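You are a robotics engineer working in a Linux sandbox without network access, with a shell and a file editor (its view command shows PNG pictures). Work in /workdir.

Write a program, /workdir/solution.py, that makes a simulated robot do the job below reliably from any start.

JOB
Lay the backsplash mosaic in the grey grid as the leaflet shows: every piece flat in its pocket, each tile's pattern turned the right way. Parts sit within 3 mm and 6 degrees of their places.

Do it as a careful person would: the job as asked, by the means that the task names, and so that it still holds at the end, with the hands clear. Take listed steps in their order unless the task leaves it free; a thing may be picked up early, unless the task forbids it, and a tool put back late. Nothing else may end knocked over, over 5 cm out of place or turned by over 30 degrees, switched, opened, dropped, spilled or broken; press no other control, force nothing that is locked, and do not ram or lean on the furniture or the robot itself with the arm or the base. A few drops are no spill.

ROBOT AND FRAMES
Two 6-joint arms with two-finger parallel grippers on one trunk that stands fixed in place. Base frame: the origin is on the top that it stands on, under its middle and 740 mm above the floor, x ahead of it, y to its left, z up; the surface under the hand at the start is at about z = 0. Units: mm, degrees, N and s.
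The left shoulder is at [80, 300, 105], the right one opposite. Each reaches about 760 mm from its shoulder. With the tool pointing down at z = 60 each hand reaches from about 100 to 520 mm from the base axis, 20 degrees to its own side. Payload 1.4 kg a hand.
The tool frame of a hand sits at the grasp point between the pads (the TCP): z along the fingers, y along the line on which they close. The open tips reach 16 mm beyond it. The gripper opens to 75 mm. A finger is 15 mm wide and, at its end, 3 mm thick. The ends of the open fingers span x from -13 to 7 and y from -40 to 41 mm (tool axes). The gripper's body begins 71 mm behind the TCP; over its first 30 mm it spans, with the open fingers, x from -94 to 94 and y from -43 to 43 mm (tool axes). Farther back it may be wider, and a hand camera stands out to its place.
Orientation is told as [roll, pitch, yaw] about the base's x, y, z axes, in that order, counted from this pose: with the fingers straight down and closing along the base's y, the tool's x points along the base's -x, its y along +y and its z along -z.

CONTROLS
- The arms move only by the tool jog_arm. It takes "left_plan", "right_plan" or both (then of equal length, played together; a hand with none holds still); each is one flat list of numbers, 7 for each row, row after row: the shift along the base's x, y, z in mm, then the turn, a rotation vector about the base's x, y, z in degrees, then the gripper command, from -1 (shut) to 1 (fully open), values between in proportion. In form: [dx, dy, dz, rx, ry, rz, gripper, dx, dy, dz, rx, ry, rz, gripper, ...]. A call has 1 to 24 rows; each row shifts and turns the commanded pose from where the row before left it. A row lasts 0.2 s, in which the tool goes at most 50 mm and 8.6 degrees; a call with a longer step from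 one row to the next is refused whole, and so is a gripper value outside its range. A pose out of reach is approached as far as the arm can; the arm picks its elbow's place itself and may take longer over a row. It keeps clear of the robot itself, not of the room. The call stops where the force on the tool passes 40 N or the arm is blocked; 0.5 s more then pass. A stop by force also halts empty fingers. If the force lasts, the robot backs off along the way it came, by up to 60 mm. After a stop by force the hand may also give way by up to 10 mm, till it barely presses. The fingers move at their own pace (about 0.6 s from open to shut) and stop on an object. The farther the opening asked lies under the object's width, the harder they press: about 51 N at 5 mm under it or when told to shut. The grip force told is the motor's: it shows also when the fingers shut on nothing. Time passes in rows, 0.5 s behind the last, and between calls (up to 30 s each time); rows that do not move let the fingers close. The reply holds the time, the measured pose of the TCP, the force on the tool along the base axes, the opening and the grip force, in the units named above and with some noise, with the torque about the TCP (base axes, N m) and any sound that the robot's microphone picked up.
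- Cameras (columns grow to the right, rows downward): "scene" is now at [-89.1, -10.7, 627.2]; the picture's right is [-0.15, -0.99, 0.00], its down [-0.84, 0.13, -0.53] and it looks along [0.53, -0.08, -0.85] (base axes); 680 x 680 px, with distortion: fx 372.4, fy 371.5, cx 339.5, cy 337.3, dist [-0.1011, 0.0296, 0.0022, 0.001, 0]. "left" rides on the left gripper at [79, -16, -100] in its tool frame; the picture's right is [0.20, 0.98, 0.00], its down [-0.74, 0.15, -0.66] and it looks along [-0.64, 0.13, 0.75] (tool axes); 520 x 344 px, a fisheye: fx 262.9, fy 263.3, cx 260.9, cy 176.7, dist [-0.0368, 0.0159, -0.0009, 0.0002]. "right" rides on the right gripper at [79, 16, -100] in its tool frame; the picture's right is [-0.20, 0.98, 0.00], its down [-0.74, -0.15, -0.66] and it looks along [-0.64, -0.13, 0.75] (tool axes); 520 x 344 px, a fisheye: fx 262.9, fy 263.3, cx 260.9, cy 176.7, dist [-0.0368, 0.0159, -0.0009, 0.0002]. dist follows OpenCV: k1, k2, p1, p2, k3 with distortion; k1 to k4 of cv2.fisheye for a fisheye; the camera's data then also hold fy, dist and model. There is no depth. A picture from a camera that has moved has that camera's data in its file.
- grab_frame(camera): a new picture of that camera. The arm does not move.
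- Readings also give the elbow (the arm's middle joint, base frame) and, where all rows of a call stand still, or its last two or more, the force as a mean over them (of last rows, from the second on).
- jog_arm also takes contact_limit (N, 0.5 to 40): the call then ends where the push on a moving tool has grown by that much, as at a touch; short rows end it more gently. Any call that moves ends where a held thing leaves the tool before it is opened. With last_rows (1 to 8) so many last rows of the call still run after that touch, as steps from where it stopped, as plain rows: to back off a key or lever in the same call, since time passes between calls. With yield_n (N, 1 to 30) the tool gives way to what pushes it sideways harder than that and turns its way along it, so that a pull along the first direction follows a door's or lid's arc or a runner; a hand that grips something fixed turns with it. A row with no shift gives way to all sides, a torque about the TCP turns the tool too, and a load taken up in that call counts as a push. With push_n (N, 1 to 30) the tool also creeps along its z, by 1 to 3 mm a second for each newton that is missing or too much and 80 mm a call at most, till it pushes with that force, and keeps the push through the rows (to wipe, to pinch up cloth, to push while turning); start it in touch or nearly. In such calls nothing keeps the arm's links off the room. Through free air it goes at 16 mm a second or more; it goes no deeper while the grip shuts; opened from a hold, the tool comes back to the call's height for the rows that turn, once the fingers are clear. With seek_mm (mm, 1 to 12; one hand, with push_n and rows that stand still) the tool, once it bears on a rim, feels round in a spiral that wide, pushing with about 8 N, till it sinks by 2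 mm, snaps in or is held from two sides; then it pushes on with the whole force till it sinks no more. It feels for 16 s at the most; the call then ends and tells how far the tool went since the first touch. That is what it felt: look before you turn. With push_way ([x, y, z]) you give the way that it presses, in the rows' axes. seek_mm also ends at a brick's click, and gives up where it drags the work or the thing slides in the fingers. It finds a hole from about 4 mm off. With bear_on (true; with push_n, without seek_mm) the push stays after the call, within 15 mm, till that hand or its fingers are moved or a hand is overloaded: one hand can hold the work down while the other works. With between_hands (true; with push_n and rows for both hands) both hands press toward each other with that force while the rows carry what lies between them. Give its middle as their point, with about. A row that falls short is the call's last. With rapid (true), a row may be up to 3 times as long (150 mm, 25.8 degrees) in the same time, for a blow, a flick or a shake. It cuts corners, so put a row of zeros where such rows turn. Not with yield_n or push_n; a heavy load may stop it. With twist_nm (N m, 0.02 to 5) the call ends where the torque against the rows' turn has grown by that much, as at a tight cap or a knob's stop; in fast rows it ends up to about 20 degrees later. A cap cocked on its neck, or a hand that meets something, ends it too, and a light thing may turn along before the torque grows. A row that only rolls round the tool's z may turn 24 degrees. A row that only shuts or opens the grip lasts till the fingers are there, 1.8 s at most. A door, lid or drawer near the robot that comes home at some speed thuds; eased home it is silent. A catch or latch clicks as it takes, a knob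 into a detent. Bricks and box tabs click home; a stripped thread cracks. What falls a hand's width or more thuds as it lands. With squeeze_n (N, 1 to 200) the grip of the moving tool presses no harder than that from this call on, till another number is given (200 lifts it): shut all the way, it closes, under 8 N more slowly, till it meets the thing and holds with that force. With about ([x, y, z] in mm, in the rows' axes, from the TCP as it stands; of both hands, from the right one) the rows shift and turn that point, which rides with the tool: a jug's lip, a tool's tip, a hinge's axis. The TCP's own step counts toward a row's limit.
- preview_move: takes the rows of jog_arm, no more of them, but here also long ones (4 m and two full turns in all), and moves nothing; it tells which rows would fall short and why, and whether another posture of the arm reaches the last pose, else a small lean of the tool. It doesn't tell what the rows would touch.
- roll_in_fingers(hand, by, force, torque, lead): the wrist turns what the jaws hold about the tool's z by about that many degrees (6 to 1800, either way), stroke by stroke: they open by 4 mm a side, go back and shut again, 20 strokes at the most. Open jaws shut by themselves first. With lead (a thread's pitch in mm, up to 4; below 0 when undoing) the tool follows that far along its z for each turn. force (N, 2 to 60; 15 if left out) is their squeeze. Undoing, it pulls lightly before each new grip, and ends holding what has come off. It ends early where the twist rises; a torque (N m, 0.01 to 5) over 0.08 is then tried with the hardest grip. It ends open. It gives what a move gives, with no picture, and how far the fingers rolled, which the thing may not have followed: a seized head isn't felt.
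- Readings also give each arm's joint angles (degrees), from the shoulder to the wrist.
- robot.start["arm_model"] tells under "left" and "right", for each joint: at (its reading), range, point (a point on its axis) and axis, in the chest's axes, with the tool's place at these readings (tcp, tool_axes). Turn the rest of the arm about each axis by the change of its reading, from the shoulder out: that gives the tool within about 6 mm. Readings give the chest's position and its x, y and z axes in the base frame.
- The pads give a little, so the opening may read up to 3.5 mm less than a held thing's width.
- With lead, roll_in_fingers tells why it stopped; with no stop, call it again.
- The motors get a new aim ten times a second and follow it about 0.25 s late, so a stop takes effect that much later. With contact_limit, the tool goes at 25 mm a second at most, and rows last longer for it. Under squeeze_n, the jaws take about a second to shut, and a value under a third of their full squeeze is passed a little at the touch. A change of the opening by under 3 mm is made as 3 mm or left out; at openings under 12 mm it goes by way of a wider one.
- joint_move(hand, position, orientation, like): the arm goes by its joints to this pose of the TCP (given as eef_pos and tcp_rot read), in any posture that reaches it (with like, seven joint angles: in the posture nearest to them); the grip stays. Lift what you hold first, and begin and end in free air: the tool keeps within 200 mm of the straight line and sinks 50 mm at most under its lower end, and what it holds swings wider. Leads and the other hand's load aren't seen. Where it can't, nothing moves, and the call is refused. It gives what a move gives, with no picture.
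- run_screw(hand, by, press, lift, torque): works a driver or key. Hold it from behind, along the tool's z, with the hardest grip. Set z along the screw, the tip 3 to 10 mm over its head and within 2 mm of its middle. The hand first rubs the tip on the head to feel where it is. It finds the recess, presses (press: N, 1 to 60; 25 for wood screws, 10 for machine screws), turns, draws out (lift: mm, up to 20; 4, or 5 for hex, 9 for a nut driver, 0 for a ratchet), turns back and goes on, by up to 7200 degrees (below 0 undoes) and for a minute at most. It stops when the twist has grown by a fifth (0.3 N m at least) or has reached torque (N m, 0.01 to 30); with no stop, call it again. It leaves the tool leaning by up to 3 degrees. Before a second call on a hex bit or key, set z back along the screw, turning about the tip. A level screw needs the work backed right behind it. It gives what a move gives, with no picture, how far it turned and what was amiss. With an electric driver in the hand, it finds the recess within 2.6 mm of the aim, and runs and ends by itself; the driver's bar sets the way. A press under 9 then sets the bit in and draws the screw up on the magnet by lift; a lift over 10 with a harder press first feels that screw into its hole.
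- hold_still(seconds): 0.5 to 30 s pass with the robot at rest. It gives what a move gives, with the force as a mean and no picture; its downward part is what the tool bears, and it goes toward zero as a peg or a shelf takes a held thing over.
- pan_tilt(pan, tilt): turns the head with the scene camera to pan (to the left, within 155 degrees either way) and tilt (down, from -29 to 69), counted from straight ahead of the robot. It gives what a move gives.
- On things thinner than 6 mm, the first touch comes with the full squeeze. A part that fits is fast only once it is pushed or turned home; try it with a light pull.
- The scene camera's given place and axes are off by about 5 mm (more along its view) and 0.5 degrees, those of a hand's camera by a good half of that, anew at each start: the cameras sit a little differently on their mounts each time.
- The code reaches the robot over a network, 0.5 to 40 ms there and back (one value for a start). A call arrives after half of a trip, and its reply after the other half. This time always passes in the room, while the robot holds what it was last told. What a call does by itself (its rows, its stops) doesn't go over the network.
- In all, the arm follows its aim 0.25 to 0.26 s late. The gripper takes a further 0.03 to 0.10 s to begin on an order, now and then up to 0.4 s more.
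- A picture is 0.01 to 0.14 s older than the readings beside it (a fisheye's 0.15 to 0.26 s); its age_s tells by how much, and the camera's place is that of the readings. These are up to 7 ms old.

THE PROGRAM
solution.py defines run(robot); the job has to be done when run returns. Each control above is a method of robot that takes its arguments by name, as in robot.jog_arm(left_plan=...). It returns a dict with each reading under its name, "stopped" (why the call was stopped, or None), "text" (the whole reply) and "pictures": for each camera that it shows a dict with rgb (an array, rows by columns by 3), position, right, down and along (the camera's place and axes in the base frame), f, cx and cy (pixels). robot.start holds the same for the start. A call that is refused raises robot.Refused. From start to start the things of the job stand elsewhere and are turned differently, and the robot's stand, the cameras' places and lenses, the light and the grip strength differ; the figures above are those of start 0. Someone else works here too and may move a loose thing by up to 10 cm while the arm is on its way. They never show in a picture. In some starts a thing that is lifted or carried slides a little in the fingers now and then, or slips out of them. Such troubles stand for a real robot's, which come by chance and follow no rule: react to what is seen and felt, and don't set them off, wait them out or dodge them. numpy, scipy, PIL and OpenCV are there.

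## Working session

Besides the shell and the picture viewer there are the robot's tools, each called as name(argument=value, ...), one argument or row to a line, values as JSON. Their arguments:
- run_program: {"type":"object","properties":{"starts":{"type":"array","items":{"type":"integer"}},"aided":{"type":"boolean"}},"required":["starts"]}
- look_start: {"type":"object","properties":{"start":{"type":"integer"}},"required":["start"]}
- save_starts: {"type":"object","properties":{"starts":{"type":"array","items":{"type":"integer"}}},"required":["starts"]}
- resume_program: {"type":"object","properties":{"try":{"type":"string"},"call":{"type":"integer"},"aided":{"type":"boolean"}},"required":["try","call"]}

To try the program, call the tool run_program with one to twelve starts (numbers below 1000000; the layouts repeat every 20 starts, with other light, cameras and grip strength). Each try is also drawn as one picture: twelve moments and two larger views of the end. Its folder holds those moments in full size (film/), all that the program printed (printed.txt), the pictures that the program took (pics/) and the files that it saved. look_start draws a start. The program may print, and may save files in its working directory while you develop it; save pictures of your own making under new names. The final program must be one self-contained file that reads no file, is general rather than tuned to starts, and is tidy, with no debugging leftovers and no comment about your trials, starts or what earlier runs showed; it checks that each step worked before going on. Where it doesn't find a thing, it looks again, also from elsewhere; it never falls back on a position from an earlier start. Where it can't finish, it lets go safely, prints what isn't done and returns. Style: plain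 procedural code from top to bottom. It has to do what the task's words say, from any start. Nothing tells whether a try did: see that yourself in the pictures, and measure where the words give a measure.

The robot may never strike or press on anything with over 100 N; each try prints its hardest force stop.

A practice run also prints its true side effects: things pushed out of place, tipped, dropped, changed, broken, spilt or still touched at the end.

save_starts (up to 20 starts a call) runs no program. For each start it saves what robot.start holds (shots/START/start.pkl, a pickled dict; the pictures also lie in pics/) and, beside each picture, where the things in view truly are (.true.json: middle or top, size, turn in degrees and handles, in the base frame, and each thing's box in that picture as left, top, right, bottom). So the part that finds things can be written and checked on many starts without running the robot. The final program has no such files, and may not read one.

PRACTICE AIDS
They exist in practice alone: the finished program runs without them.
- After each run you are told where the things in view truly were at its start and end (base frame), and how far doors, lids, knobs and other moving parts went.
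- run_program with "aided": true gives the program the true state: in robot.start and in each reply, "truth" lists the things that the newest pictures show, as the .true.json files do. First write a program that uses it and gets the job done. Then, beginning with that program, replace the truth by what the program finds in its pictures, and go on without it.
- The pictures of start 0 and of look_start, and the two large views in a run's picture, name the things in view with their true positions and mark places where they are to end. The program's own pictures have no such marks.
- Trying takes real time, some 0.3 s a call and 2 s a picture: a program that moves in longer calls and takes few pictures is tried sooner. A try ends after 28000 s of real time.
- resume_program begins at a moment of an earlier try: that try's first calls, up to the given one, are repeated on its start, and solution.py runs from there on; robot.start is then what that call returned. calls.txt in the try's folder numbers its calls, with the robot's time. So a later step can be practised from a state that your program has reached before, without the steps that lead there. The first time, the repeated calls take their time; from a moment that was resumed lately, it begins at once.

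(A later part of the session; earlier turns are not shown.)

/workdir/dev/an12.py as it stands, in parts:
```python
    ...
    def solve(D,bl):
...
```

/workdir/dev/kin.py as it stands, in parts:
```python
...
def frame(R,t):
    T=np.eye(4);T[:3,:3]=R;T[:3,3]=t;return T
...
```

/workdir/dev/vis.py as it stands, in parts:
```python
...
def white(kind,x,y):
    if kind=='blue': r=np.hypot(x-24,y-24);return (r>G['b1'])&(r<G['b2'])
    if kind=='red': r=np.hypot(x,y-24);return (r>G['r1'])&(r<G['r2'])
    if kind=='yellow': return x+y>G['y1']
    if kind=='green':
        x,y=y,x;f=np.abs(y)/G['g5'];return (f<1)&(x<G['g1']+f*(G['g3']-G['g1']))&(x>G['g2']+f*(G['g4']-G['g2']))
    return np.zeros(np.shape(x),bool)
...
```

View /workdir/start0/pics/000_scene.png

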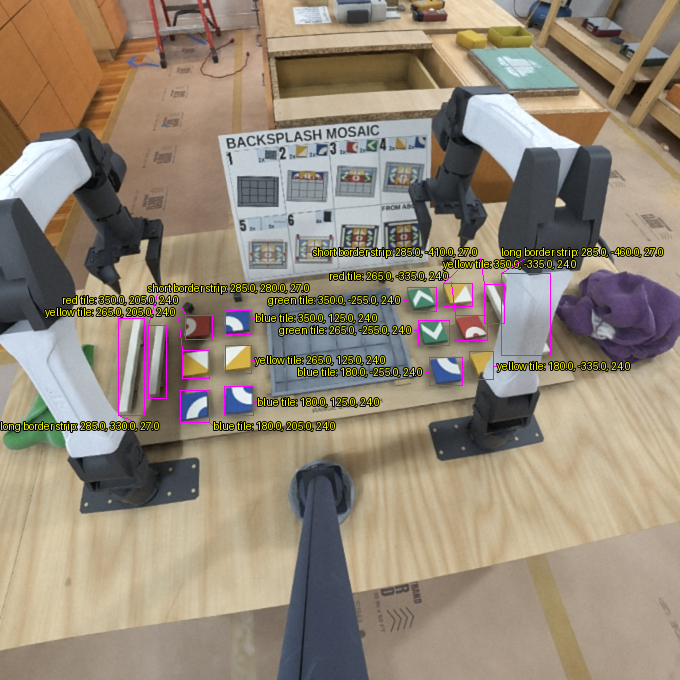

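```bash
cd /workdir; python3 -c "
import pickle,numpy as np
G,cams,B=pickle.load(open('dev/ba.pkl','rb'));print({k:round(float(v),2) for k,v in G.items()})
M,truth,log=pickle.load(open('runs/005_start0/log.pkl','rb'))
print(M['left']);print(truth if not isinstance(truth,list) else truth[0])
print([(i,t,c) for i,(t,c,r,p) in enumerate(log) if t!='tray'])
print(log[0][2]['text']); print({k:v for k,v in log[0][3].items() if k!='rgb'})
import cv2
ims=[log[i][3]['rgb'] for i in (0,3,36,38,45,84)]
cv2.imwrite('pics/a.png',np.vstack([np.hstack(ims[i:i+2]) for i in (0,2,4)])[...,::-1] if all(i.shape==ims[0].shape for i in ims) else np.vstack([np.hstack([log[j][3]['rgb'] for j in p]) for p in ((0,3),(36,38),(45,85))])[...,::-1])
"; ls runs/005_start0; cat dev/ba.py | head -60
```

```text
{'ax': 99.02, 'ay': 125.12, 'w': 6.77, 'hr': 7.52, 'hb': 3.0, 'tb': 1.26, 'rib': 1.2, 'b1': 16.41, 'b2': 35.91, 'r1': 6.58, 'r2': 20.83, 'tile': 23.71, 'th': 5.0, 'y1': 6.07, 'bot': 4.65, 'sw': 7.33, 'st': 7.01, 'sb': 7.45, 'g1': 19.99, 'g2': 4.05, 'g3': -5.1, 'g4': -20.18, 'g5': 20.1, 'tx': 0.11, 'ty': 0.05, 'tz': -1.56, 'tyaw': -0.02, 'yaw0': 0.4, 'yaw1': -0.08, 'yaw2': 0.25, 'yaw3': -0.1, 'yaw4': -0.1, 'yaw5': 0.04, 'yaw6': -0.24, 'yaw7': 0.12, 'yaw8': -0.11, 'yaw9': -0.15, 'yaw10': 0.51, 'yaw11': -0.46, 'yaw12': -0.1, 'yaw13': -0.03, 'yaw14': -0.42, 'yaw15': 0.11}
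{'at': [0.31, 24.53, 0.0, 76.45, 78.67, 89.48, 0.82], 'range': [[-148.0, 173.0], [-88.0, 118.0], [0.0, 0.0], [2.0, 175.0], [-88.0, 88.0], [2.0, 178.0], [-118.0, 118.0]], 'point': [[60.0, 300.0, -40.9], [80.0, 299.9, 0.0], [80.0, 299.9, 0.0], [189.6, 299.3, 240.2], [441.6, 297.9, 252.4], [481.5, 297.8, 178.7], [442.2, 297.6, 143.1]], 'axis': [[0.0, 0.0, -1.0], [0.0053, 1.0, 0.0], [0.0, 0.0, 0.0], [0.0053, 1.0, 0.0], [0.0053, 1.0, 0.0], [1.0, -0.0053, 0.0061], [-0.0061, 0.0091, 0.9999]], 'slides': [False, False, False, False, False, False, False], 'tcp': [399.0, 296.1, 11.9], 'tool_axes': [[-0.9999, -0.009, -0.006], [-0.0089, 0.9999, -0.0091], [0.0061, -0.0091, -0.9999]]}
{'name': 'blue tile', 'centre': [180.0, 125.0, 24.0], 'size': [48.0, 48.0, 10.0], 'yaw': -93.0, 'tilt': 0, 'foot_top_z': [19.0, 29.0]}
[(30, 'grip', 'right'), (31, 'grip', 'right'), (32, 'grip', 'right'), (33, 'grip', 'right'), (34, 'grip', 'right'), (35, 'grip', 'right'), (36, 'tile', 'right'), (37, 'tile', 'right'), (38, 'tile', 'right'), (39, 'tile', 'right'), (40, 'tile', 'right'), (41, 'tile', 'right'), (72, 'grip', 'left'), (73, 'grip', 'left'), (74, 'grip', 'left'), (75, 'grip', 'left'), (76, 'grip', 'left'), (77, 'grip', 'left'), (78, 'tile', 'left'), (79, 'tile', 'left'), (80, 'tile', 'left'), (81, 'tile', 'left'), (82, 'tile', 'left'), (83, 'tile', 'left'), (84, 'scene', 'scene'), (85, 'side', 'left'), (86, 'side', 'left')]
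time_s: 6.3
left_eef_pos: [399.2, 295.8, 116.8]
left_tcp_rot: [-0.5, -0.4, 0.5]
left_ft_force: [0.5, 0.2, -0.9]
left_mean force: [-0.29, -0.17, -0.05]
left_ft_torque: [-0.01, -0.01, -0.02]
left_finger_gap: 75.0
left_finger_force: 0.1
left_joint angles: [0.3, 24.5, 0.0, 76.5, 78.7, 89.5, 0.8]
left_elbow: [190.1, 299.1, 344.9]
right_eef_pos: [264.4, 33.5, 75.5]
right_tcp_rot: [3.3, -9.2, -47.5]
right_ft_force: [2.3, 1.7, 0.6]
right_mean force: [1.54, 2.32, 0.31]
right_ft_torque: [0.01, 0.06, 0.03]
right_finger_gap: 75.0
right_finger_force: 0.0
right_joint angles: [56.4, 23.6, 0.0, 86.3, 69.2, 99.7, 103.5]
right_elbow: [130.1, -194.9, 347.0]
right joints allow a turn about the tool's z of: [10.0, -230.0]
chest position: [-0.1, -0.1, 105.0]
chest axes: [[1.0, 0.0, 0.0], [0.0, 1.0, 0.0], [0.0, 0.0, 1.0]]
head pan, tilt: [-8.7, 57.7]
{'position': array([209.3, 109.7, 161.6]), 'right': array([0.8501, 0.5191, 0.0886]), 'down': array([ 0.2824, -0.5913,  0.7554]), 'along': array([ 0.4445, -0.6172, -0.6492]), 'f': 262.9, 'cx': 260.9, 'cy': 176.7, 'fy': 263.3, 'dist': array([-0.0368,  0.0159, -0.0009,  0.0002]), 'model': 'fisheye', 'age_s': 0.193}
calls.txt
film
film.png
log.pkl
pics
printed.txt
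solution.py
import sys;sys.path.insert(0,'dev')
from vis import *
res=pickle.load(open('dev/poses0.pkl','rb'))
logs={s:pickle.load(open(f'runs/005_start{s}/log.pkl','rb')) for s in(0,9,13)}
truth=logs[0][1];truth=truth['things'] if isinstance(truth,dict) else truth
G.update(tx=0.,ty=0.,tz=0.,tyaw=0.)
for i in range(16):G[f'yaw{i}']=0.
def scene():
    B=[dict(kind='tray',pose=frame(rot([0,0,np.radians(G['tyaw'])]),[285+G['tx'],-65+G['ty'],15+G['tz']]))]
    for i,t in enumerate(truth):
        k=t['name'].split()[0];c=np.array(t['centre'],float)
        if k in('long','short'):c[2]=26.5
        B.append(dict(kind=k,pose=frame(rot([0,0,np.radians(t['yaw']+G[f'yaw{i}'])]),c)))
    return B
def pts():
    return [app(b['pose'],edges(b['kind'])[0][:,:3]) for b in scene()]
names=[k for k in G if k not in('hb','rib','th')]
cams={k:frame(np.eye(3),[20,0,0])@C for k,(C,g) in res.items() if g>0.3}
for it in range(6):
    P0=pts();dP=[]
    for n in names:
        G[n]+=0.05;dP.append([(a-b)/0.05 for a,b in zip(pts(),P0)]);G[n]-=0.05
    H=np.eye(len(names))*1.;b=np.zeros(len(names));B=scene();stats={}
    for (s,k),C in cams.items():
        t,c,r,p=logs[s][2][k];mask=finger_mask(p,inv(read_pose(r,c))@cam_pose(p),75,12)
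        v=fit(p,C,B,range(len(B)),mask,C[:3,3],[10,10,10,4,4,4],[5,3,2] if it==0 else [2.5,2])
        C2=inv(v['D'])@C;cams[s,k]=C2;X=app(inv(v['D']),v['X']);Ci=inv(C2)
        uv=project(p,app(Ci,X))
        g=np.stack([((project(p,app(Ci,X+0.1*e))-uv)*v['nrm']).sum(1)/0.1 for e in np.eye(3)],1)
        A=np.c_[g,np.radians(np.cross(X-C2[:3,3],g))]
        Jp=np.zeros((len(X),len(names)))
        for bi in np.unique(v['B']):
            m=v['B']==bi
            Jp[m]=np.stack([(d[bi][v['I'][m]]*g[m]).sum(1) for d in dP],1)
            eid=edges(B[bi]['kind'])[1][v['I'][m]]
            cls=np.where(eid<12,eid//4,3) if bi else eid//4
            for cl in np.unique(cls):
                mm=(cls==cl)&(v['st'][m]>0)
                stats.setdefault((B[bi]['kind'],int(cl)),[]).append(np.c_[v['res'][m][mm],v['st'][m][mm]])
        w=v['w'];K=np.linalg.solve(A.T@(A*w[:,None])+1e-3*np.eye(6),(A*w[:,None]).T@Jp);Jr=Jp-A@K
        H+=Jr.T@(Jr*w[:,None]);b+=Jr.T@(w*v['res'])
    d=np.linalg.solve(H,b)
    for n,x in zip(names,d):G[n]+=x
    if it>3:print({n:round(float(G[n]),2) for n in names if not n.startswith('yaw')})
print(np.array([G[f'yaw{i}'] for i in range(16)]))
for k,vv in sorted(stats.items()):
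    a=np.vstack(vv);print(k,len(a),'mad',(1.48*np.median(np.abs(a[:,0]))).round(2),'>1',np.mean(np.abs(a[:,0])>1).round(2),'st',np.median(a[:,1]).round(0))
pickle.dump((G,cams,scene()),open('dev/ba.pkl','wb'))
```

View /workdir/pics/a.png

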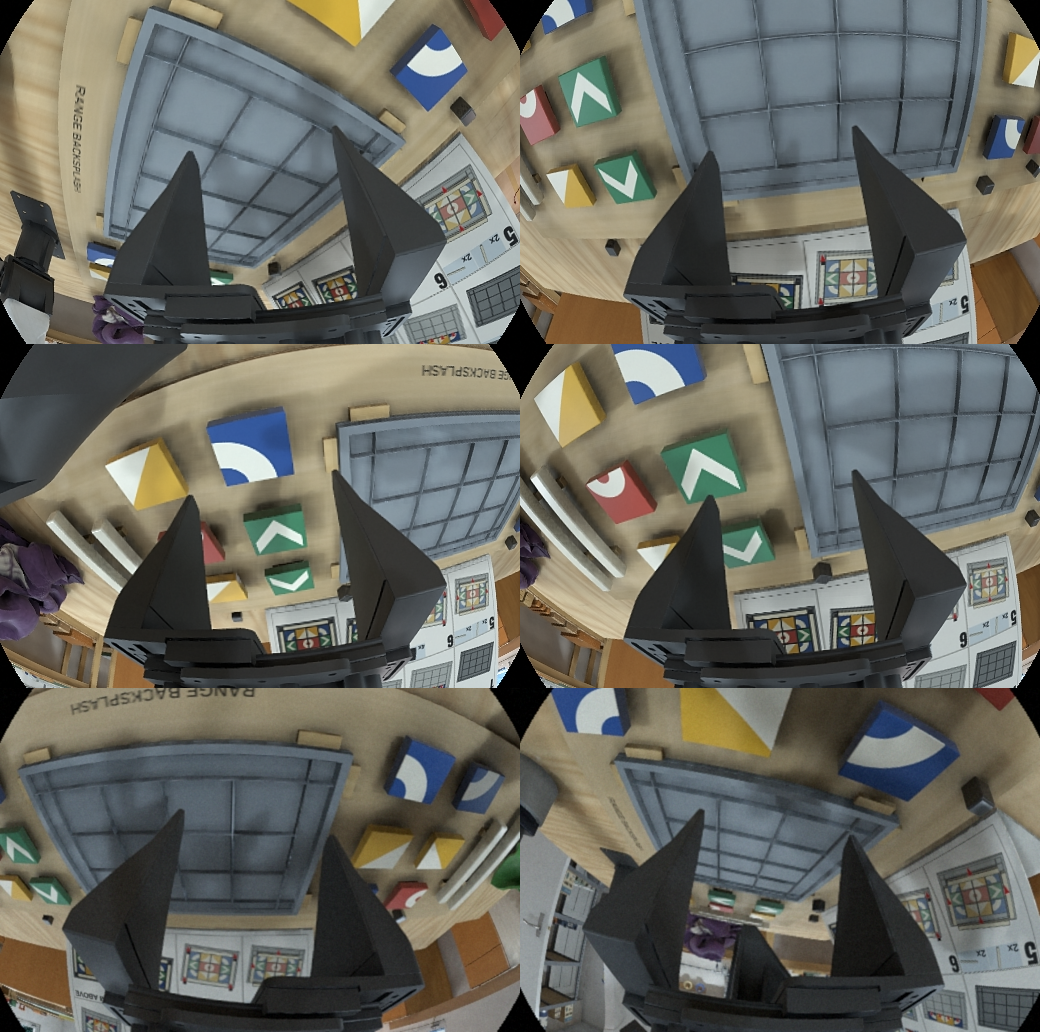

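```bash
mkdir -p /workdir/src && cd /workdir && cat > src/a_base.py <<'EOF'
"""Lay the backsplash mosaic of the leaflet in the grey grid.

The head camera finds the grid and the pieces. Each arm is then calibrated on the grid with its hand
camera, and every piece is picked, lowered into its pocket and checked under that camera.
Poses are 4 x 4 matrices in the base frame; units are mm and degrees.
"""
from functools import lru_cache

import cv2
import numpy as np
from scipy.fft import irfft2, next_fast_len, rfft2
from scipy.optimize import linear_sum_assignment
from scipy.spatial.transform import Rotation

# The things of the job. A piece's frame lies in the middle of its top face, the grid's on its floor.
TILES = ('blue', 'yellow', 'green', 'red')
SIZE = {'long': (204, 16, 15), 'short': (152, 16, 15), 'corner': (16, 16, 19),
        **{kind: (48, 48, 10) for kind in TILES}}
BEVEL = {'long': 0.65, 'short': 0.65, 'corner': 0.4, **{kind: 0.3 for kind in TILES}}
SYMMETRY = {'grid': 180, 'long': 180, 'short': 180, 'corner': 90, **{kind: 360 for kind in TILES}}
COLOUR = {'blue': (45, 80, 160), 'yellow': (215, 165, 45), 'green': (50, 135, 90), 'red': (175, 55, 50),
          'long': (220, 218, 205), 'short': (220, 218, 205), 'corner': (45, 45, 48),
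          'grid': (115, 130, 145), 'white': (225, 225, 215), 'wood': (180, 158, 115)}
BOARD, STAND, FLOOR, RIM = 12.0, 19.0, 13.5, 21.0
GRID_INSIDE, GRID_OUTSIDE = (99.0, 125.1), (105.8, 131.9)

# The leaflet's steps: kind, place in the grid and turn of each piece.
STEPS = (
    (('blue', 52, 78, 180), ('yellow', 52, 26, 180), ('yellow', 52, -26, 90), ('blue', 52, -78, 90)),
    (('green', 0, 78, 0), ('red', 0, 26, 180), ('red', 0, -26, 0), ('green', 0, -78, 180)),
    (('blue', -52, 78, -90), ('yellow', -52, 26, -90), ('yellow', -52, -26, 0), ('blue', -52, -78, 0)),
    (('short', 0, 114, 0), ('short', 0, -114, 0), ('long', 88, 0, 90), ('long', -88, 0, 90)),
    (('corner', 88, 114, 0), ('corner', 88, -114, 0), ('corner', -88, 114, 0), ('corner', -88, -114, 0)),
)

# The hand, in tool axes. A finger's points are x, distance outward from its pad, and z.
DOWN = np.diag([-1.0, 1.0, -1.0])
OPEN = 75.0
FINGER_EDGES = (((6.02, 2.92, 16), (6.54, 7.42, -11.71), 1), ((6.54, 7.42, -11.71), (6.64, 21.13, -45), 1),
                ((-6.89, 0, 16), (-47.9, 0, -40), -1), ((6.02, 0, 16), (-6.89, 0, 16), -1))
FINGER_PARTS = (((6, 0, 16), (6, 3, 16), (-7, 0, 16), (-7, 3, 16),
                 (7, 0, -12), (7, 7.5, -12), (-27, 0, -12), (-27, 6, -12)),
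                ((7, 0, -12), (7, 7.5, -12), (-27, 0, -12), (-27, 6, -12), (7, 0, -48), (7, 26, -48),
                 (-52, 0, -48), (7, 0, -75), (7, 26, -75), (-52, 0, -75)))


# ---------------------------------------------------------------- geometry

def pose_of(place=(0, 0, 0), turn=(0, 0, 0)):
    """The pose with this place and this rotation vector."""
    pose = np.eye(4)
    pose[:3, :3] = Rotation.from_rotvec(np.radians(turn)).as_matrix()
    pose[:3, 3] = place
    return pose


def level_pose(place, yaw):
    return pose_of(place, (0, 0, yaw))


def inverse(pose):
    return np.linalg.inv(pose)


def apply(pose, points):
    return np.asarray(points, float) @ pose[:3, :3].T + pose[:3, 3]


def difference(a, b):
    """Shift and rotation vector that lead from pose b to pose a."""
    turn = Rotation.from_matrix(a[:3, :3] @ b[:3, :3].T).as_rotvec()
    return np.r_[a[:3, 3] - b[:3, 3], np.degrees(turn)]


def raised(pose, height):
    return pose_of((0, 0, height)) @ pose


def yaw_of(pose):
    return np.degrees(np.arctan2(pose[1, 0], pose[0, 0]))


def tilt_of(pose):
    return np.degrees(np.arccos(np.clip(pose[2, 2], -1, 1)))


def unit(vectors):
    return vectors / (np.linalg.norm(vectors, axis=-1, keepdims=True) + 1e-12)


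def spread(*sigmas):
    return np.diag(np.square(sigmas, dtype=float))


# ---------------------------------------------------------------- what the things look like

def is_white(kind, x, y):
    """Where a tile's pattern is white."""
    if kind == 'blue':
        return np.abs(np.hypot(x - 24, y - 24) - 26.15) < 9.75
    if kind == 'red':
        return np.abs(np.hypot(x, y - 24) - 13.7) < 7.1
    if kind == 'yellow':
        return x + y > 6.05
    if kind == 'green':
        return (np.abs(x) < 20.1) & (y < 20 - 1.25 * np.abs(x)) & (y > 4.05 - 1.205 * np.abs(x))
    return np.zeros(np.shape(x), bool)


@lru_cache(None)
def blocks(kind):
    """The boxes that a thing is made of, as lowest and highest corner."""
    if kind != 'grid':
        x, y, z = np.array(SIZE[kind]) * (0.5, 0.5, 1) - BEVEL[kind]
        return [(np.array([-x, -y, -z]), np.array([x, y, 0]))]
    (ix, iy), (ox, oy), rim = GRID_INSIDE, GRID_OUTSIDE, RIM - FLOOR
    corners = [((-ox, -oy, BOARD - FLOOR), (ox, oy, 0))]
    for s in (-1, 1):
        corners += [((s * ix, -oy, 0), (s * ox, oy, rim)), ((-ix, s * iy, 0), (ix, s * oy, rim))]
    return [(np.minimum(a, b), np.maximum(a, b)) for a, b in corners]


def line(a, b, trust=1.0, margin=2.0, spacing=2.2):
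    """Samples along an edge: point, direction and how far the edge can be trusted."""
    a, b = np.array(a, float), np.array(b, float)
    length, way = np.linalg.norm(b - a), unit(b - a)
    along = np.linspace(margin, length - margin, max(3, int(length / spacing)))
    return np.c_[a + along[:, None] * way, np.tile(np.r_[way, trust], (len(along), 1))]


def rectangle(x, y, z, trust=1.0, spacing=2.2):
    corners = [(x, y, z), (-x, y, z), (-x, -y, z), (x, -y, z)]
    return [line(corners[i - 1], corners[i], trust, spacing=spacing) for i in range(4)]


def arc(x, y, radius, first, last, count):
    a = np.radians(np.linspace(first, last, count))
    return np.c_[x + radius * np.cos(a), y + radius * np.sin(a), 0 * a, -np.sin(a), np.cos(a), 0 * a, 1 + 0 * a]


@lru_cache(None)
def outline(kind):
    """Samples of all the edges of a thing. Edges at its foot lie in shadow and are trusted less."""
    if kind == 'grid':
        rim = RIM - FLOOR
        return np.vstack(rectangle(*GRID_OUTSIDE, rim, 1, 4) + rectangle(*GRID_INSIDE, rim, 1, 4)
                         + rectangle(*GRID_OUTSIDE, BOARD - FLOOR, 0.1, 4) + rectangle(*GRID_INSIDE, 0, 0.1, 4))
    (_, _, foot), (x, y, _) = blocks(kind)[0]
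    spacing = 1.5 if kind == 'corner' else 2.2
    edges = rectangle(x, y, 0, 1, spacing) + rectangle(x, y, foot, 0.15, spacing)
    edges += [line((i * x, j * y, foot), (i * x, j * y, 0), 0.4, 2, spacing) for i in (-1, 1) for j in (-1, 1)]
    if kind == 'blue':
        edges += [arc(24, 24, 16.4, 188, 262, 10), arc(24, 24, 35.9, 184, 266, 22)]
    if kind == 'red':
        edges += [arc(0, 24, 6.6, 195, 345, 10), arc(0, 24, 20.8, 186, 354, 28)]
    if kind == 'yellow':
        edges += [line((-17.95, 24, 0), (24, -17.95, 0), margin=4)]
    if kind == 'green':
        for side in (-20.1, 20.1):
            edges += [line((0, 20, 0), (side, -5.1, 0)), line((0, 4.05, 0), (side, -20.2, 0), margin=3),
                      line((side, -5.1, 0), (side, -20.2, 0), margin=3)]
    return np.vstack(edges)


def trace(eye, rays, things):
    """For each ray from the eye: the index of the thing that it meets (or -1), the colour and the distance."""
    who, far = np.full(len(rays), -1), np.full(len(rays), 1e9)
    colour = np.tile(np.array(COLOUR['wood'], float), (len(rays), 1))
    for index, thing in enumerate(things):
        kind, back = thing['kind'], inverse(thing['pose'])
        origin, ways = apply(back, eye), rays @ back[:3, :3].T
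        near = np.flatnonzero(origin @ origin - (ways @ origin) ** 2 < np.sum(np.square(blocks(kind)[0][0])) + 99)
        ways = np.where(np.abs(ways[near]) < 1e-9, 1e-9, ways[near])
        for low, high in blocks(kind) if len(near) else ():
            t1, t2 = (low - origin) / ways, (high - origin) / ways
            entries = np.minimum(t1, t2)
            t = entries.max(1)
            hit = (t < np.maximum(t1, t2).min(1)) & (t > 0) & (t < far[near])
            face, point = entries[hit].argmax(1), origin + ways[hit] * t[hit, None]
            shade = np.outer(np.array([0.62, 0.6, 1])[face], COLOUR[kind])
            shade[(face == 2) & (point[:, 2] > -1) & is_white(kind, point[:, 0], point[:, 1])] = COLOUR['white']
            who[near[hit]], colour[near[hit]], far[near[hit]] = index, shade, t[hit]
    return who, colour, far


def heights_under(points, things):
    """Height of the highest of the things, or of the board, at each point."""
    eye = np.r_[points[:, :2].mean(0), 1e4]
    rays = unit(points - eye)
    far = trace(eye, rays, things)[2]
    return np.maximum(eye[2] + far * rays[:, 2], BOARD)


EOF
cat > src/b_vision.py <<'EOF'
# ---------------------------------------------------------------- pictures

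def view_of(picture):
    """A picture with the pose that its camera reports and a map of the pixels that can be used."""
    pose = pose_of(picture['position'])
    axes = np.array([picture['right'], picture['down'], picture['along']]).T
    pose[:3, :3] = Rotation.from_matrix(axes).as_matrix()
    image = picture['rgb'].astype(np.float32)
    return dict(picture, pose=pose, image=image, clear=np.ones(image.shape[:2], np.uint8))


def project(view, points):
    """Pixels of points of the base frame. Points far outside the view land off the picture."""
    x, y, z = np.moveaxis(apply(inverse(view['pose']), points), -1, 0)
    k, off_axis = view['dist'], np.hypot(x, y) + 1e-9
    if view['model'] == 'fisheye':
        angle = np.minimum(np.arctan2(off_axis, z), 1.5)
        scale = angle * np.polyval([k[3], k[2], k[1], k[0], 1], angle ** 2) / off_axis
        u, v = x * scale, y * scale
    else:
        z = np.maximum(z, off_axis / 2)
        x, y = x / z, y / z
        r2 = x * x + y * y
        scale = np.polyval([k[4], k[1], k[0], 1], r2)
        u = x * scale + 2 * k[2] * x * y + k[3] * (r2 + 2 * x * x)
        v = y * scale + 2 * k[3] * x * y + k[2] * (r2 + 2 * y * y)
    return np.stack([view['f'] * u + view['cx'], view['fy'] * v + view['cy']], -1)


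def sample(image, pixels, method=cv2.INTER_LINEAR):
    return cv2.remap(image, pixels.astype(np.float32), None, method)


def mask_hand(view, mount, gap):
    """Strike the fingers, the gripper and the fisheye's dark corners from the usable pixels."""
    hidden = np.zeros_like(view['clear'])
    for side in (-1, 1):
        for part in FINGER_PARTS:
            points = (np.array(part) + (0, gap / 2, 0)) * (1, side, 1)
            points = ((points[:, None] + points[None]) / 2).reshape(-1, 3)
            pixels = project(dict(view, pose=mount), points).round().astype(np.int32)
            cv2.fillConvexPoly(hidden, cv2.convexHull(pixels), 1)
    rows, columns = np.indices(hidden.shape)
    hidden[(np.hypot(columns - view['cx'], rows - view['cy']) > view['f']) | (rows > view['cy'] + 105)] = 1
    hidden[:1], hidden[:, :1], hidden[:, -1:] = 1, 1, 1
    view['clear'] = 1 - cv2.dilate(hidden, cv2.getStructuringElement(cv2.MORPH_ELLIPSE, (7, 7)))


def tones(colours):
    """Brightness and two hues on a log scale, where light and colour cast only add a constant."""
    mix = np.array([[0.2, 0.2, 0.2], [1, -1, 0], [0.35, 0.35, -0.7]])
    return (np.log(np.maximum(colours, 0) + 15) @ mix.T).astype(np.float32)


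def search(view, kind, centre, radius):
    """Level poses near the centre at which the picture looks like a thing of this kind: (score, pose), best first."""
    size = 2 * np.array(GRID_OUTSIDE) if kind == 'grid' else SIZE[kind][:2]
    length, eye = np.hypot(*size), view['pose'][:3, 3]
    step = {'grid': 5, 'long': 3, 'short': 3, 'corner': 1.5}.get(kind, 2)
    margin, reach = 4 if kind != 'corner' else 5, int(radius / step)
    half = int((length / 2 + 15) / step) + margin

    def plane(n):
        return np.asarray(centre) + step * np.moveaxis(np.mgrid[-n:n + 1, -n:n + 1, 0:1], 0, -1)[:, :, 0]

    def spectrum(a):
        return rfft2(a.astype(np.float32), shape, axes=(0, 1))

    def sums(product):
        return irfft2(product, shape, axes=(0, 1))[:2 * reach + 1, :2 * reach + 1]

    pixels = project(view, plane(half + reach))
    shape = (next_fast_len(len(pixels), True),) * 2
    blur = max(0.3, 0.4 * step * view['f'] / np.linalg.norm(eye - centre))
    image = tones(sample(cv2.GaussianBlur(view['image'], None, blur), pixels))
    clear = sample(view['clear'], pixels, cv2.INTER_NEAREST)
    f_clear, f_image = spectrum(clear), spectrum(clear[..., None] * image)
    f_square = spectrum(clear * (image ** 2).sum(2))
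    rays = unit(plane(half) - eye).reshape(-1, 3)
    yaws = np.arange(0, SYMMETRY[kind], 15 if length < 100 else 3) - 90
    scores = []
    for yaw in yaws:
        who, colour, _ = trace(eye, rays, [dict(kind=kind, pose=level_pose(centre, yaw))])
        body = (who == 0).astype(np.uint8).reshape(2 * half + 1, -1)
        weight = body + cv2.dilate(body, cv2.getStructuringElement(cv2.MORPH_ELLIPSE, (2 * margin + 1,) * 2))
        model = tones(cv2.GaussianBlur(colour.reshape(*body.shape, 3), None, 0.6))
        f_weight, f_model = spectrum(weight).conj(), spectrum(weight[..., None] * model).conj()
        count = np.maximum(sums(f_clear * f_weight), 1)
        seen, expected = sums(f_image * f_weight[..., None]), sums(f_clear[..., None] * f_model)
        both = sums((f_image * f_model).sum(2)) - (seen * expected).sum(2) / count
        in_image = sums(f_square * f_weight) - (seen ** 2).sum(2) / count
        in_model = sums(f_clear * spectrum(weight * (model ** 2).sum(2)).conj()) - (expected ** 2).sum(2) / count
        scale = np.sqrt(np.maximum(in_image, 0.15 * in_model + 1e-3) * np.maximum(in_model, 1e-3))
        scores.append(both / scale * np.clip(count / weight.sum() / 0.3 - 1, 0, 1))
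    best, turn = np.max(scores, 0).astype(np.float32), yaws[np.argmax(scores, 0)]
    peaks = np.argwhere((best >= cv2.dilate(best, np.ones((7, 7), np.uint8))) & (best > 0.35))
    found = [(float(best[i, j]), level_pose(plane(reach)[i, j], turn[i, j])) for i, j in peaks]
    return sorted(found, key=lambda match: -match[0])[:6]


def edge_pixels(view, points, ways, across):
    """Pixels of edge samples, and the edges' normals in the picture on the side of 'across'."""
    pixels = project(view, points)
    tangent = unit(project(view, points + 0.2 * ways) - pixels)
    normal = np.c_[-tangent[:, 1], tangent[:, 0]]
    return pixels, normal * np.sign(((project(view, points + 0.2 * across) - pixels) * normal).sum(1))[:, None]


def visible_edges(view, things, chosen):
    """The edge samples of the chosen things that show in the picture and have no other edge next to them."""
    parts = []
    for index in chosen:
        samples, pose = outline(things[index]['kind']), things[index]['pose']
        parts.append(np.c_[apply(pose, samples[:, :3]), samples[:, 3:6] @ pose[:3, :3].T, samples[:, 6],
                           np.full(len(samples), index)])
    samples = np.vstack(parts)
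    samples = samples[sample(view['clear'], project(view, samples[None, :, :3]), cv2.INTER_NEAREST)[0] > 0]
    points, ways, trust, owner = samples[:, :3], samples[:, 3:6], samples[:, 6], samples[:, 7]
    eye = view['pose'][:3, 3]
    rays, distance = unit(points - eye), np.linalg.norm(points - eye, axis=1)
    across = np.cross(rays, ways)
    beside = rays + np.array([-2.5, -0.15, 0.15, 2.5])[:, None, None] / view['f'] * unit(across)
    who, colour, far = (a.reshape(4, len(rays), *a.shape[1:]) for a in trace(eye, unit(beside).reshape(-1, 3), things))
    keep = (((who[1:3] == owner) & (np.abs(far[1:3] - distance) < 2.5)).any(0)
            & (np.abs(colour[[0, 3]] - colour[[1, 2]]).sum(2) < 12).all(0)
            & (np.linalg.norm(colour[2] - colour[1], axis=1) > 40) & (np.linalg.norm(across, axis=1) > 0.25))
    pixels, normal = edge_pixels(view, points[keep], ways[keep], unit(across[keep]))
    return dict(points=points[keep], pixels=pixels, normal=normal, trust=trust[keep], owner=owner[keep],
                before=colour[1][keep], after=colour[2][keep])


def measure_edges(view, edges, reach):
    """How far along its normal each edge lies from where it is expected, in pixels, and how strong it is."""
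    def slope(profile):
        return (profile[:, 4:] + profile[:, 3:-1] - profile[:, 1:-3] - profile[:, :-4]) / 2

    steps, normal = np.arange(-reach - 2, reach + 2.1, 0.5), edges['normal']
    pixels = edges['pixels'][:, None] + steps[:, None] * normal[:, None]
    tangent = np.c_[-normal[:, 1], normal[:, 0]][:, None]
    profile = np.mean([sample(view['image'], pixels + t * tangent, cv2.INTER_CUBIC) for t in (-1.2, 0, 1.2)], 0)
    profile, steps, rows = np.maximum(profile, 0), steps[2:-2], np.arange(len(normal))
    before, after = edges['before'], edges['after']
    change = unit(after) - unit(before)
    plain = (np.linalg.norm(change, axis=1) < 0.16) | (np.maximum(before[:, 2], after[:, 2]) > 200)
    change[plain] = (after - before)[plain] * (0.6, 0.8, 1)
    score = (slope(profile) * unit(change)[:, None]).sum(2)
    inner = score[:, 2:-2]
    peaks = np.where((inner >= score[:, 1:-3]) & (inner > score[:, 3:-1]) & (inner > 3), inner, 0)
    at = np.argmax(peaks * np.exp(-0.5 * (steps[2:-2] / (reach + 0.5)) ** 2), axis=1)
    strength = peaks[rows, at]

    # Blur acts on the light itself, so the exact place is taken with the gamma undone.
    light = slope((profile / 255) ** 2.2)
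    light = (light * unit(light[rows, at + 2])[:, None]).sum(2)
    at = at + 1 + np.argmax([light[rows, at + k] for k in (1, 2, 3)], axis=0)
    a, b, c = light[rows, at - 1], light[rows, at], light[rows, at + 1]
    return steps[at] + np.clip(0.25 * (a - c) / np.minimum(a - 2 * b + c, -1e-9), -0.75, 0.75), strength


def align(view, edges_after, pivot, covariance, reaches, start=np.zeros(6)):
    """The motion about the pivot that brings a model's edges onto those of the picture.

    edges_after(motion) gives the model's edge samples; the covariance tells how far it may be expected to move.
    Gives the motion, its remaining covariance and the share of the edges that were found, or None.
    """
    def motion(x):
        return pose_of(pivot + x[:3], x[3:]) @ pose_of(-pivot)

    x, prior = np.array(start, float), np.linalg.inv(covariance)
    for reach in reaches:
        edges = edges_after(motion(x))
        points = edges['points']
        if len(points) < 12:
            return None
        offset, strength = measure_edges(view, edges, reach)
        moved = project(view, points + 0.1 * np.eye(3)[:, None]) - edges['pixels']
        gradient = (moved * edges['normal']).sum(2).T / 0.1
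        design = np.c_[gradient, np.radians(np.cross(points - pivot - x[:3], gradient))]
        # Neighbouring samples share their errors, hence the large variance of a single one.
        certainty = edges['trust'] / (0.8 ** 2 + (10 / (strength + 1e-3)) ** 2)
        change = np.zeros(6)
        for width in np.geomspace(reach, max(0.6, reach / 4), 5):
            weight = certainty / (1 + ((offset - design @ change) / width) ** 2) ** 2
            information = design.T @ (design * weight[:, None]) + prior
            change = np.linalg.solve(information, design.T @ (weight * offset) - prior @ x)
        x = x + change
    found = (np.abs(offset - design @ change) < 1) & (strength > 0)
    return dict(motion=motion(x), covariance=np.linalg.inv(information), count=int(found.sum()),
                edges=dict(edges, offset=offset, rest=offset - design @ change, strength=strength), x=x,  # DEBUG
                share=np.average(found, weights=edges['trust']))


def align_things(view, things, chosen, pivot, covariance, reaches, start=np.zeros(6)):
    """Align the chosen things as one rigid group, while the others only hide and back them."""
    def edges_after(motion):
        moved = [dict(t, pose=motion @ t['pose']) if i in chosen else t for i, t in enumerate(things)]
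        return visible_edges(view, moved, chosen)

    return align(view, edges_after, pivot, covariance, reaches, start)


def find_mount(view, nominal):
    """The camera's true pose on the hand, from the outline of the open fingers, or None."""
    view = dict(view, pose=nominal)
    parts = []
    for side in (-1, 1):
        for a, b, outward in FINGER_EDGES:
            a, b = (np.array([a, b]) + (0, OPEN / 2, 0)) * (1, side, 1)
            samples = line(a, b, 0.3 if a[2] - b[2] > 50 else 1)
            parts.append(np.c_[samples, np.tile((0, side * outward, 0), (len(samples), 1))])
        samples = line((6.02, side * OPEN / 2, 16), (6.02, side * (OPEN / 2 + 2.92), 16), margin=0.95)
        parts.append(np.c_[samples, np.tile((0, 0, 1), (len(samples), 1))])
    samples = np.vstack(parts)

    def edges_after(motion):
        points = apply(motion, samples[:, :3])
        pixels, normal = edge_pixels(view, points, samples[:, 3:6], samples[:, 7:])
        return dict(points=points, pixels=pixels, normal=normal, trust=samples[:, 6],
                    before=np.full(points.shape, 40.0), after=np.full(points.shape, 210.0))

    fit = align(view, edges_after, nominal[:3, 3], spread(3, 3, 3, 0.2, 0.2, 0.2), (20, 14, 8, 5, 3, 2, 2))
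    note('mount', view, fit)  # DEBUG
    return inverse(fit['motion']) @ nominal if fit and fit['share'] > 0.6 else None


EOF
cat > dev/lib.py <<'EOF'
import glob,pickle,time,sys
def note(*a,**k):pass
_src=''.join(open(f).read() for f in sorted(glob.glob('/workdir/src/[a-y]_*.py')))
exec(compile(_src,'/tmp/all.py','exec'));open('/tmp/all.py','w').write(_src)
np.set_printoptions(precision=2,suppress=True,linewidth=170)
def overlay(view,fits,sc=2):
    im=cv2.resize(view['rgb'],None,fx=sc,fy=sc,interpolation=cv2.INTER_CUBIC)
    for f in fits:
        if not f:continue
        e=f['edges']
        for uv,n,o,r,st in zip(e['pixels'],e['normal'],e['offset'],e['rest'],e['strength']):
            q=(uv+n*(o-r)+0.5)*sc-0.5
            cv2.circle(im,tuple(np.round(q*16).astype(int).tolist()),14,(0,255,0) if abs(r)<0.5 and st>0 else (255,255,0) if abs(r)<1 and st>0 else (255,0,0),-1,cv2.LINE_AA,4)
    return im
EOF
cat > dev/t1.py <<'EOF'
import sys;sys.path.insert(0,'dev')
from lib import *
for s in range(20):
    d=pickle.load(open(f'shots/{s}/start.pkl','rb'));v=view_of(d['pictures']['scene'])
    t=time.time();f=search(v,'grid',np.array([300,0,FLOOR]),260)
    print(s,[(round(a,2),p[:2,3].tolist(),round(yaw_of(p))) for a,p in f[:3]],round(time.time()-t,1))
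ims=[]
for s in(0,9,13):
    M,truth,log=pickle.load(open(f'runs/005_start{s}/log.pkl','rb'));ims.append(log[84][3]['rgb'][100:500])
cv2.imwrite('pics/a.png',np.vstack(ims)[...,::-1])
EOF
python3 dev/t1.py
```

```text
0 [(0.86, [290.0, -60.0], 0)] 0.4
1 [(0.82, [280.0, -165.0], 0)] 0.3
2 [(0.87, [340.0, -105.0], 0)] 0.3
3 [(0.85, [285.0, -120.0], 0)] 0.3
4 [(0.8, [290.0, -170.0], 0)] 0.3
5 [(0.82, [330.0, -120.0], 0)] 0.3
6 [(0.88, [290.0, -115.0], 0)] 0.3
7 [(0.87, [280.0, -115.0], 0)] 0.4
8 [(0.85, [325.0, -115.0], 0)] 0.3
9 [(0.86, [295.0, -65.0], 0)] 0.3
10 [(0.8, [330.0, -115.0], 0)] 0.3
11 [(0.85, [285.0, -165.0], 0)] 0.3
12 [(0.79, [330.0, -105.0], 0)] 0.3
13 [(0.88, [280.0, -60.0], 0)] 0.3
14 [(0.86, [275.0, -105.0], 0)] 0.4
15 [(0.84, [340.0, -115.0], 0)] 0.3
16 [(0.86, [345.0, -120.0], 0)] 0.3
17 [(0.85, [330.0, -110.0], 0)] 0.3
18 [(0.84, [335.0, -120.0], 0)] 0.3
19 [(0.88, [290.0, -165.0], 0)] 0.3
```

View /workdir/pics/a.png

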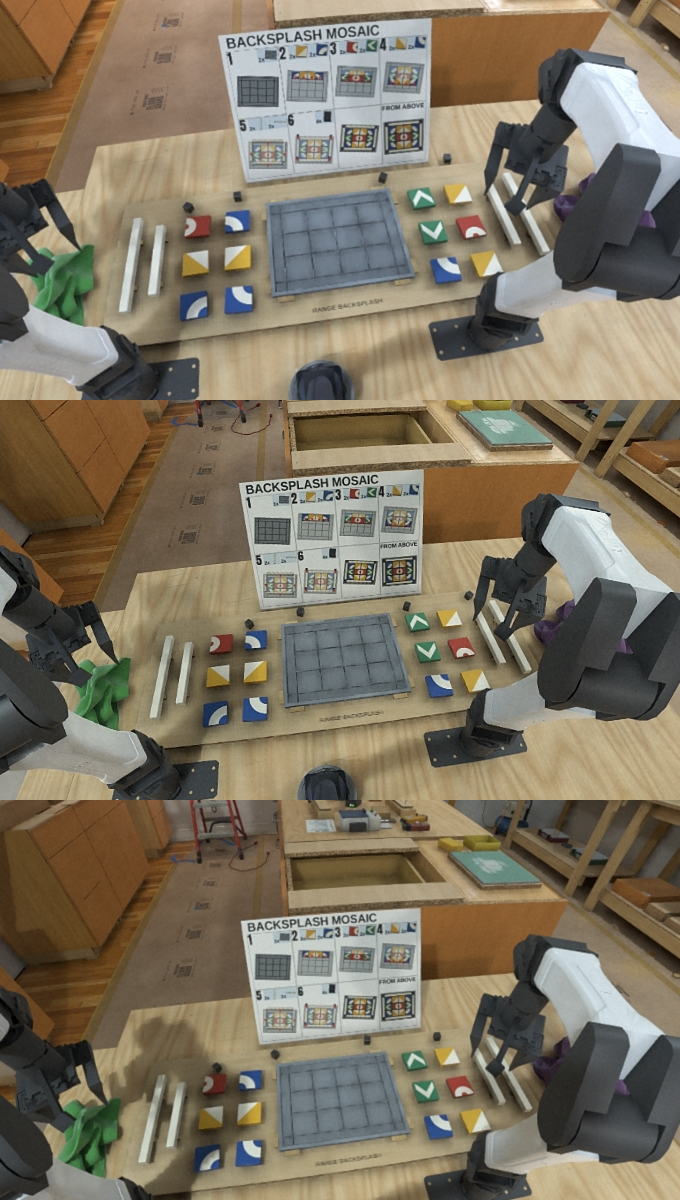

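```bash
cd /workdir && cat > dev/t2.py <<'EOF'
import sys;sys.path.insert(0,'dev')
from lib import *
import json
def test(v,truth):
    g=search(v,'grid',np.array([300,0,FLOOR]),260)[0][1];t=time.time()
    out={}
    for kind in SIZE:
        z=(BOARD if kind=='corner' else STAND)+SIZE[kind][2];f=[]
        for dx in(-85,90):
            for dy in np.arange(-475,476,190):
                f+=search(v,kind,np.r_[g[:2,3]+(dx,dy),z],95)
        f.sort(key=lambda m:-m[0]);good=[];bad=[]
        for sc,p in f:
            tt=[t_ for t_ in truth if t_['name'].startswith(kind) and np.hypot(*(np.array(t_['centre'][:2])-p[:2,3]))<25]
            if tt:good.append('%.2f%s'%(sc,'' if abs((yaw_of(p)-tt[0]['yaw']+SYMMETRY[kind]/2)%SYMMETRY[kind]-SYMMETRY[kind]/2)<12 else '!'))
            else:bad.append('%.2f'%sc+(str((p[:2,3]-g[:2,3]).round().astype(int).tolist()).replace(' ','') if kind=='corner' else ''))
        print('  ',kind,' '.join(good[:5]),'|',' '.join(bad[:6 if kind=='corner' else 2]))
    print(time.time()-t)
for s in(0,9,13):
    M,truth,log=pickle.load(open(f'runs/005_start{s}/log.pkl','rb'));print(s);test(view_of(log[84][3]),truth)
M,truth,log=pickle.load(open(f'runs/005_start0/log.pkl','rb'));v=view_of(log[84][3])
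from scipy.optimize import least_squares
px=np.array([[247,283],[430,263],[218,135],[433,118]],float)
f=lambda x:(project(v,np.array([[x[0],x[1],x[6]],[x[0]+x[5],x[2],x[6]],[x[3],x[1],x[4]],[x[3]+x[5],x[2],x[4]]]))-px).ravel().tolist()+[x[6]-5]
r=least_squares(f,[475,100,-250,550,250,0,5]);print(r.x,r.fun)
EOF
python3 dev/t2.py
```

```text
0
   long 0.78 0.78 0.49 0.48 | 0.71 0.68
   short 0.81 0.80 0.66 0.65 | 0.76 0.73
   corner  | 0.90[135,-122] 0.90[130,186] 0.87[118,291] 0.84[130,190] 0.84[170,-279] 0.68[102,542]
   blue 0.92 0.91 0.88 0.88 0.87 | 0.56 0.55
   yellow 0.89 0.88 0.87 0.82 0.76 | 0.70 0.60
   green 0.88 0.83 0.82 0.79 0.44! | 0.52 0.49
   red 0.89 0.88 0.63! | 0.66 0.62
6.6020472049713135
9
   long 0.76 0.75 0.46 0.45 | 0.71 0.68
   short 0.81 0.80 0.66 0.63 | 0.73 0.72
   corner  | 0.89[118,-179] 0.85[134,-350] 0.83[135,84] 0.83[114,210] 0.63[82,542] 0.63[60,-434]
   blue 0.93 0.91 0.90 0.87 0.87 | 0.55 0.55
   yellow 0.90 0.88 0.87 0.86 0.83 | 0.70 0.59
   green 0.89 0.86 0.79 0.75 0.45! | 0.53 0.49
   red 0.91 0.90 0.64! 0.41! | 0.67 0.64
7.025299310684204
13
   long 0.69 0.69 0.56 0.55 | 0.68 0.62
   short 0.75 0.74 0.60 0.59 | 0.68 0.68
   corner  | 0.90[132,136] 0.89[134,-266] 0.88[146,-89] 0.72[112,272] 0.67[75,538] 0.67[87,547]
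   blue 0.95 0.92 0.91 0.86 0.84 | 0.58 0.53
   yellow 0.88 0.88 0.87 0.87 0.86 | 0.67 0.66
   green 0.91 0.86 0.71 0.67 0.44! | 0.51 0.50
   red 0.90 0.90 0.68! 0.64! 0.64! | 0.43 0.42
6.604179382324219
[ 469.73  111.65 -304.15  617.41  264.73   -1.8     5.  ] [-0.68  0.19 -0.32 -0.07  0.58 -0.18  0.28  0.08 -0.  ]
```

```bash
cd /workdir && cat > dev/t3.py <<'EOF'
import sys;sys.path.insert(0,'dev')
from lib import *
R=[]
for s in(0,13):
    M,truth,log=pickle.load(open(f'runs/005_start{s}/log.pkl','rb'))
    a=log[84][3]['rgb'];b=log[39][3]['rgb'];c=log[81][3]['rgb']
    y0,x0=(290,100) if s==0 else (350,110)
    R.append(np.hstack([cv2.resize(a[y0:y0+140,x0:x0+110],(330,420),interpolation=cv2.INTER_CUBIC),cv2.resize(b[60:270,40:220],None,fx=2,fy=2,interpolation=cv2.INTER_CUBIC),cv2.resize(c[60:270,300:480],None,fx=2,fy=2,interpolation=cv2.INTER_CUBIC)]))
cv2.imwrite('pics/a.png',np.vstack(R)[...,::-1])
EOF
python3 dev/t3.py
```

```text
(no output)
```

View /workdir/pics/a.png

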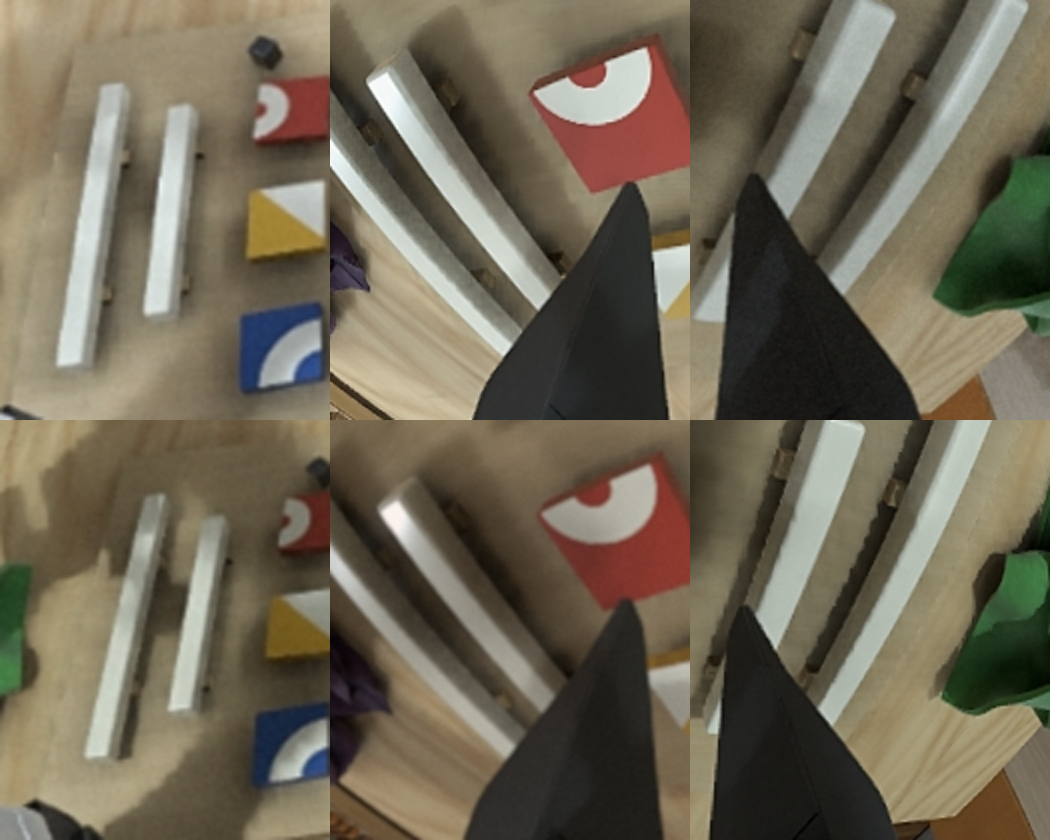

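```bash
cd /workdir && python3 - <<'EOF'
s=open('src/a_base.py').read()
s=s.replace("""            shade = np.outer(np.array([0.62, 0.6, 1])[face], COLOUR[kind])
""","""            shade = np.where(face[:, None] == 2, 1, 0.6 if kind == 'grid' else SIDE_LIGHT) * COLOUR[kind]
""")
s=s.replace("""BOARD, STAND,""","""SIDE_LIGHT = (0.64, 0.59, 0.48)
BOARD, STAND,""")
open('src/a_base.py','w').write(s)
EOF
python3 dev/t2.py | grep -E "long|short|corner"; python3 - <<'EOF'
import pickle
d=pickle.load(open('/workdir/shots/4/start.pkl','rb'))
print(d.keys());print(d['text'][:900])
EOF
cat runs/005_start0/calls.txt | head -5; tail -5 runs/005_start0/calls.txt; grep -h "short" runs/00[34]*/printed.txt | cut -c1-400 | head -5
```

```text
   long 0.80 0.80 0.53 0.52 | 0.72 0.69
   short 0.81 0.80 0.69 0.68 | 0.78 0.76
   corner  | 0.92[130,186] 0.92[135,-122] 0.90[117,290] 0.86[170,-279] 0.86[130,190] 0.68[102,542]
   long 0.80 0.79 0.49 0.48 | 0.72 0.68
   short 0.81 0.80 0.69 0.65 | 0.78 0.76
   corner  | 0.92[118,-179] 0.88[134,-350] 0.86[135,84] 0.86[114,210] 0.64[82,542] 0.64[92,548]
   long 0.74 0.73 0.60 0.60 | 0.72 0.66
   short 0.79 0.78 0.62 0.61 | 0.73 0.73
   corner  | 0.92[132,136] 0.92[134,-266] 0.90[146,-89] 0.73[112,272] 0.68[75,538] 0.68[87,547]
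dict_keys(['stopped', 'text', 'time_s', 'left_eef_pos', 'left_tcp_rot', 'left_ft_force', 'left_ft_torque', 'left_finger_gap', 'left_finger_force', 'left_joint angles', 'left_elbow', 'right_eef_pos', 'right_tcp_rot', 'right_ft_force', 'right_ft_torque', 'right_finger_gap', 'right_finger_force', 'right_joint angles', 'right_elbow', 'chest position', 'chest axes', 'head pan, tilt', 'pictures', 'arm_model'])
time_s: 0.0
left_eef_pos: [399.5, 296.8, 130.2]
left_tcp_rot: [-0.4, -0.4, 0.6]
left_ft_force: [0.0, 0.0, -0.8]
left_ft_torque: [0.0, -0.05, 0.01]
left_finger_gap: 75.0
left_finger_force: 0.0
left_joint angles: [0.2, 24.8, 0.0, 72.9, 81.8, 89.6, 0.8]
left_elbow: [191.0, 299.0, 345.0]
right_eef_pos: [235.0, -495.0, 130.6]
right_tcp_rot: [0.1, 0.7, -0.6]
right_ft_force: [0.5, -0.7, -0.1]
right_ft_torque: [0.01, -0.01, -0.04]
right_finger_gap: 75.0
right_finger_force: 0.1
right_joint angles: [-41.5, 5.1, 0.0, 98.1, 77.3, 90.4, -40.9]
right_elbow: [93.1, -329.0, 368.0]
chest position: [0.0, 0.1, 104.8]
chest axes: [[1.0, 0.0, 0.0], [0.0, 1.0, 0.0], [0.0, 0.0, 1.0]]
head pan, tilt: [-19.6, 60.7]
1 5.4 s jog_arm
2 6.3 s jog_arm
3 6.3 s grab_frame
4 8.2 s jog_arm
5 8.3 s grab_frame
183 277.3 s grab_frame
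184 279.1 s jog_arm
185 283.8 s jog_arm
186 284.9 s jog_arm
187 285.0 s grab_frame
left hand would fall short: row 1 (row 1: joint 4 at its end (1 is at the shoulder); short by 154.0 mm and 22.0 degrees; no clear posture reaches the last pose from here; it does with the tool turned by [-26.0, -15.0, 0.0] degrees about the base axes)
```

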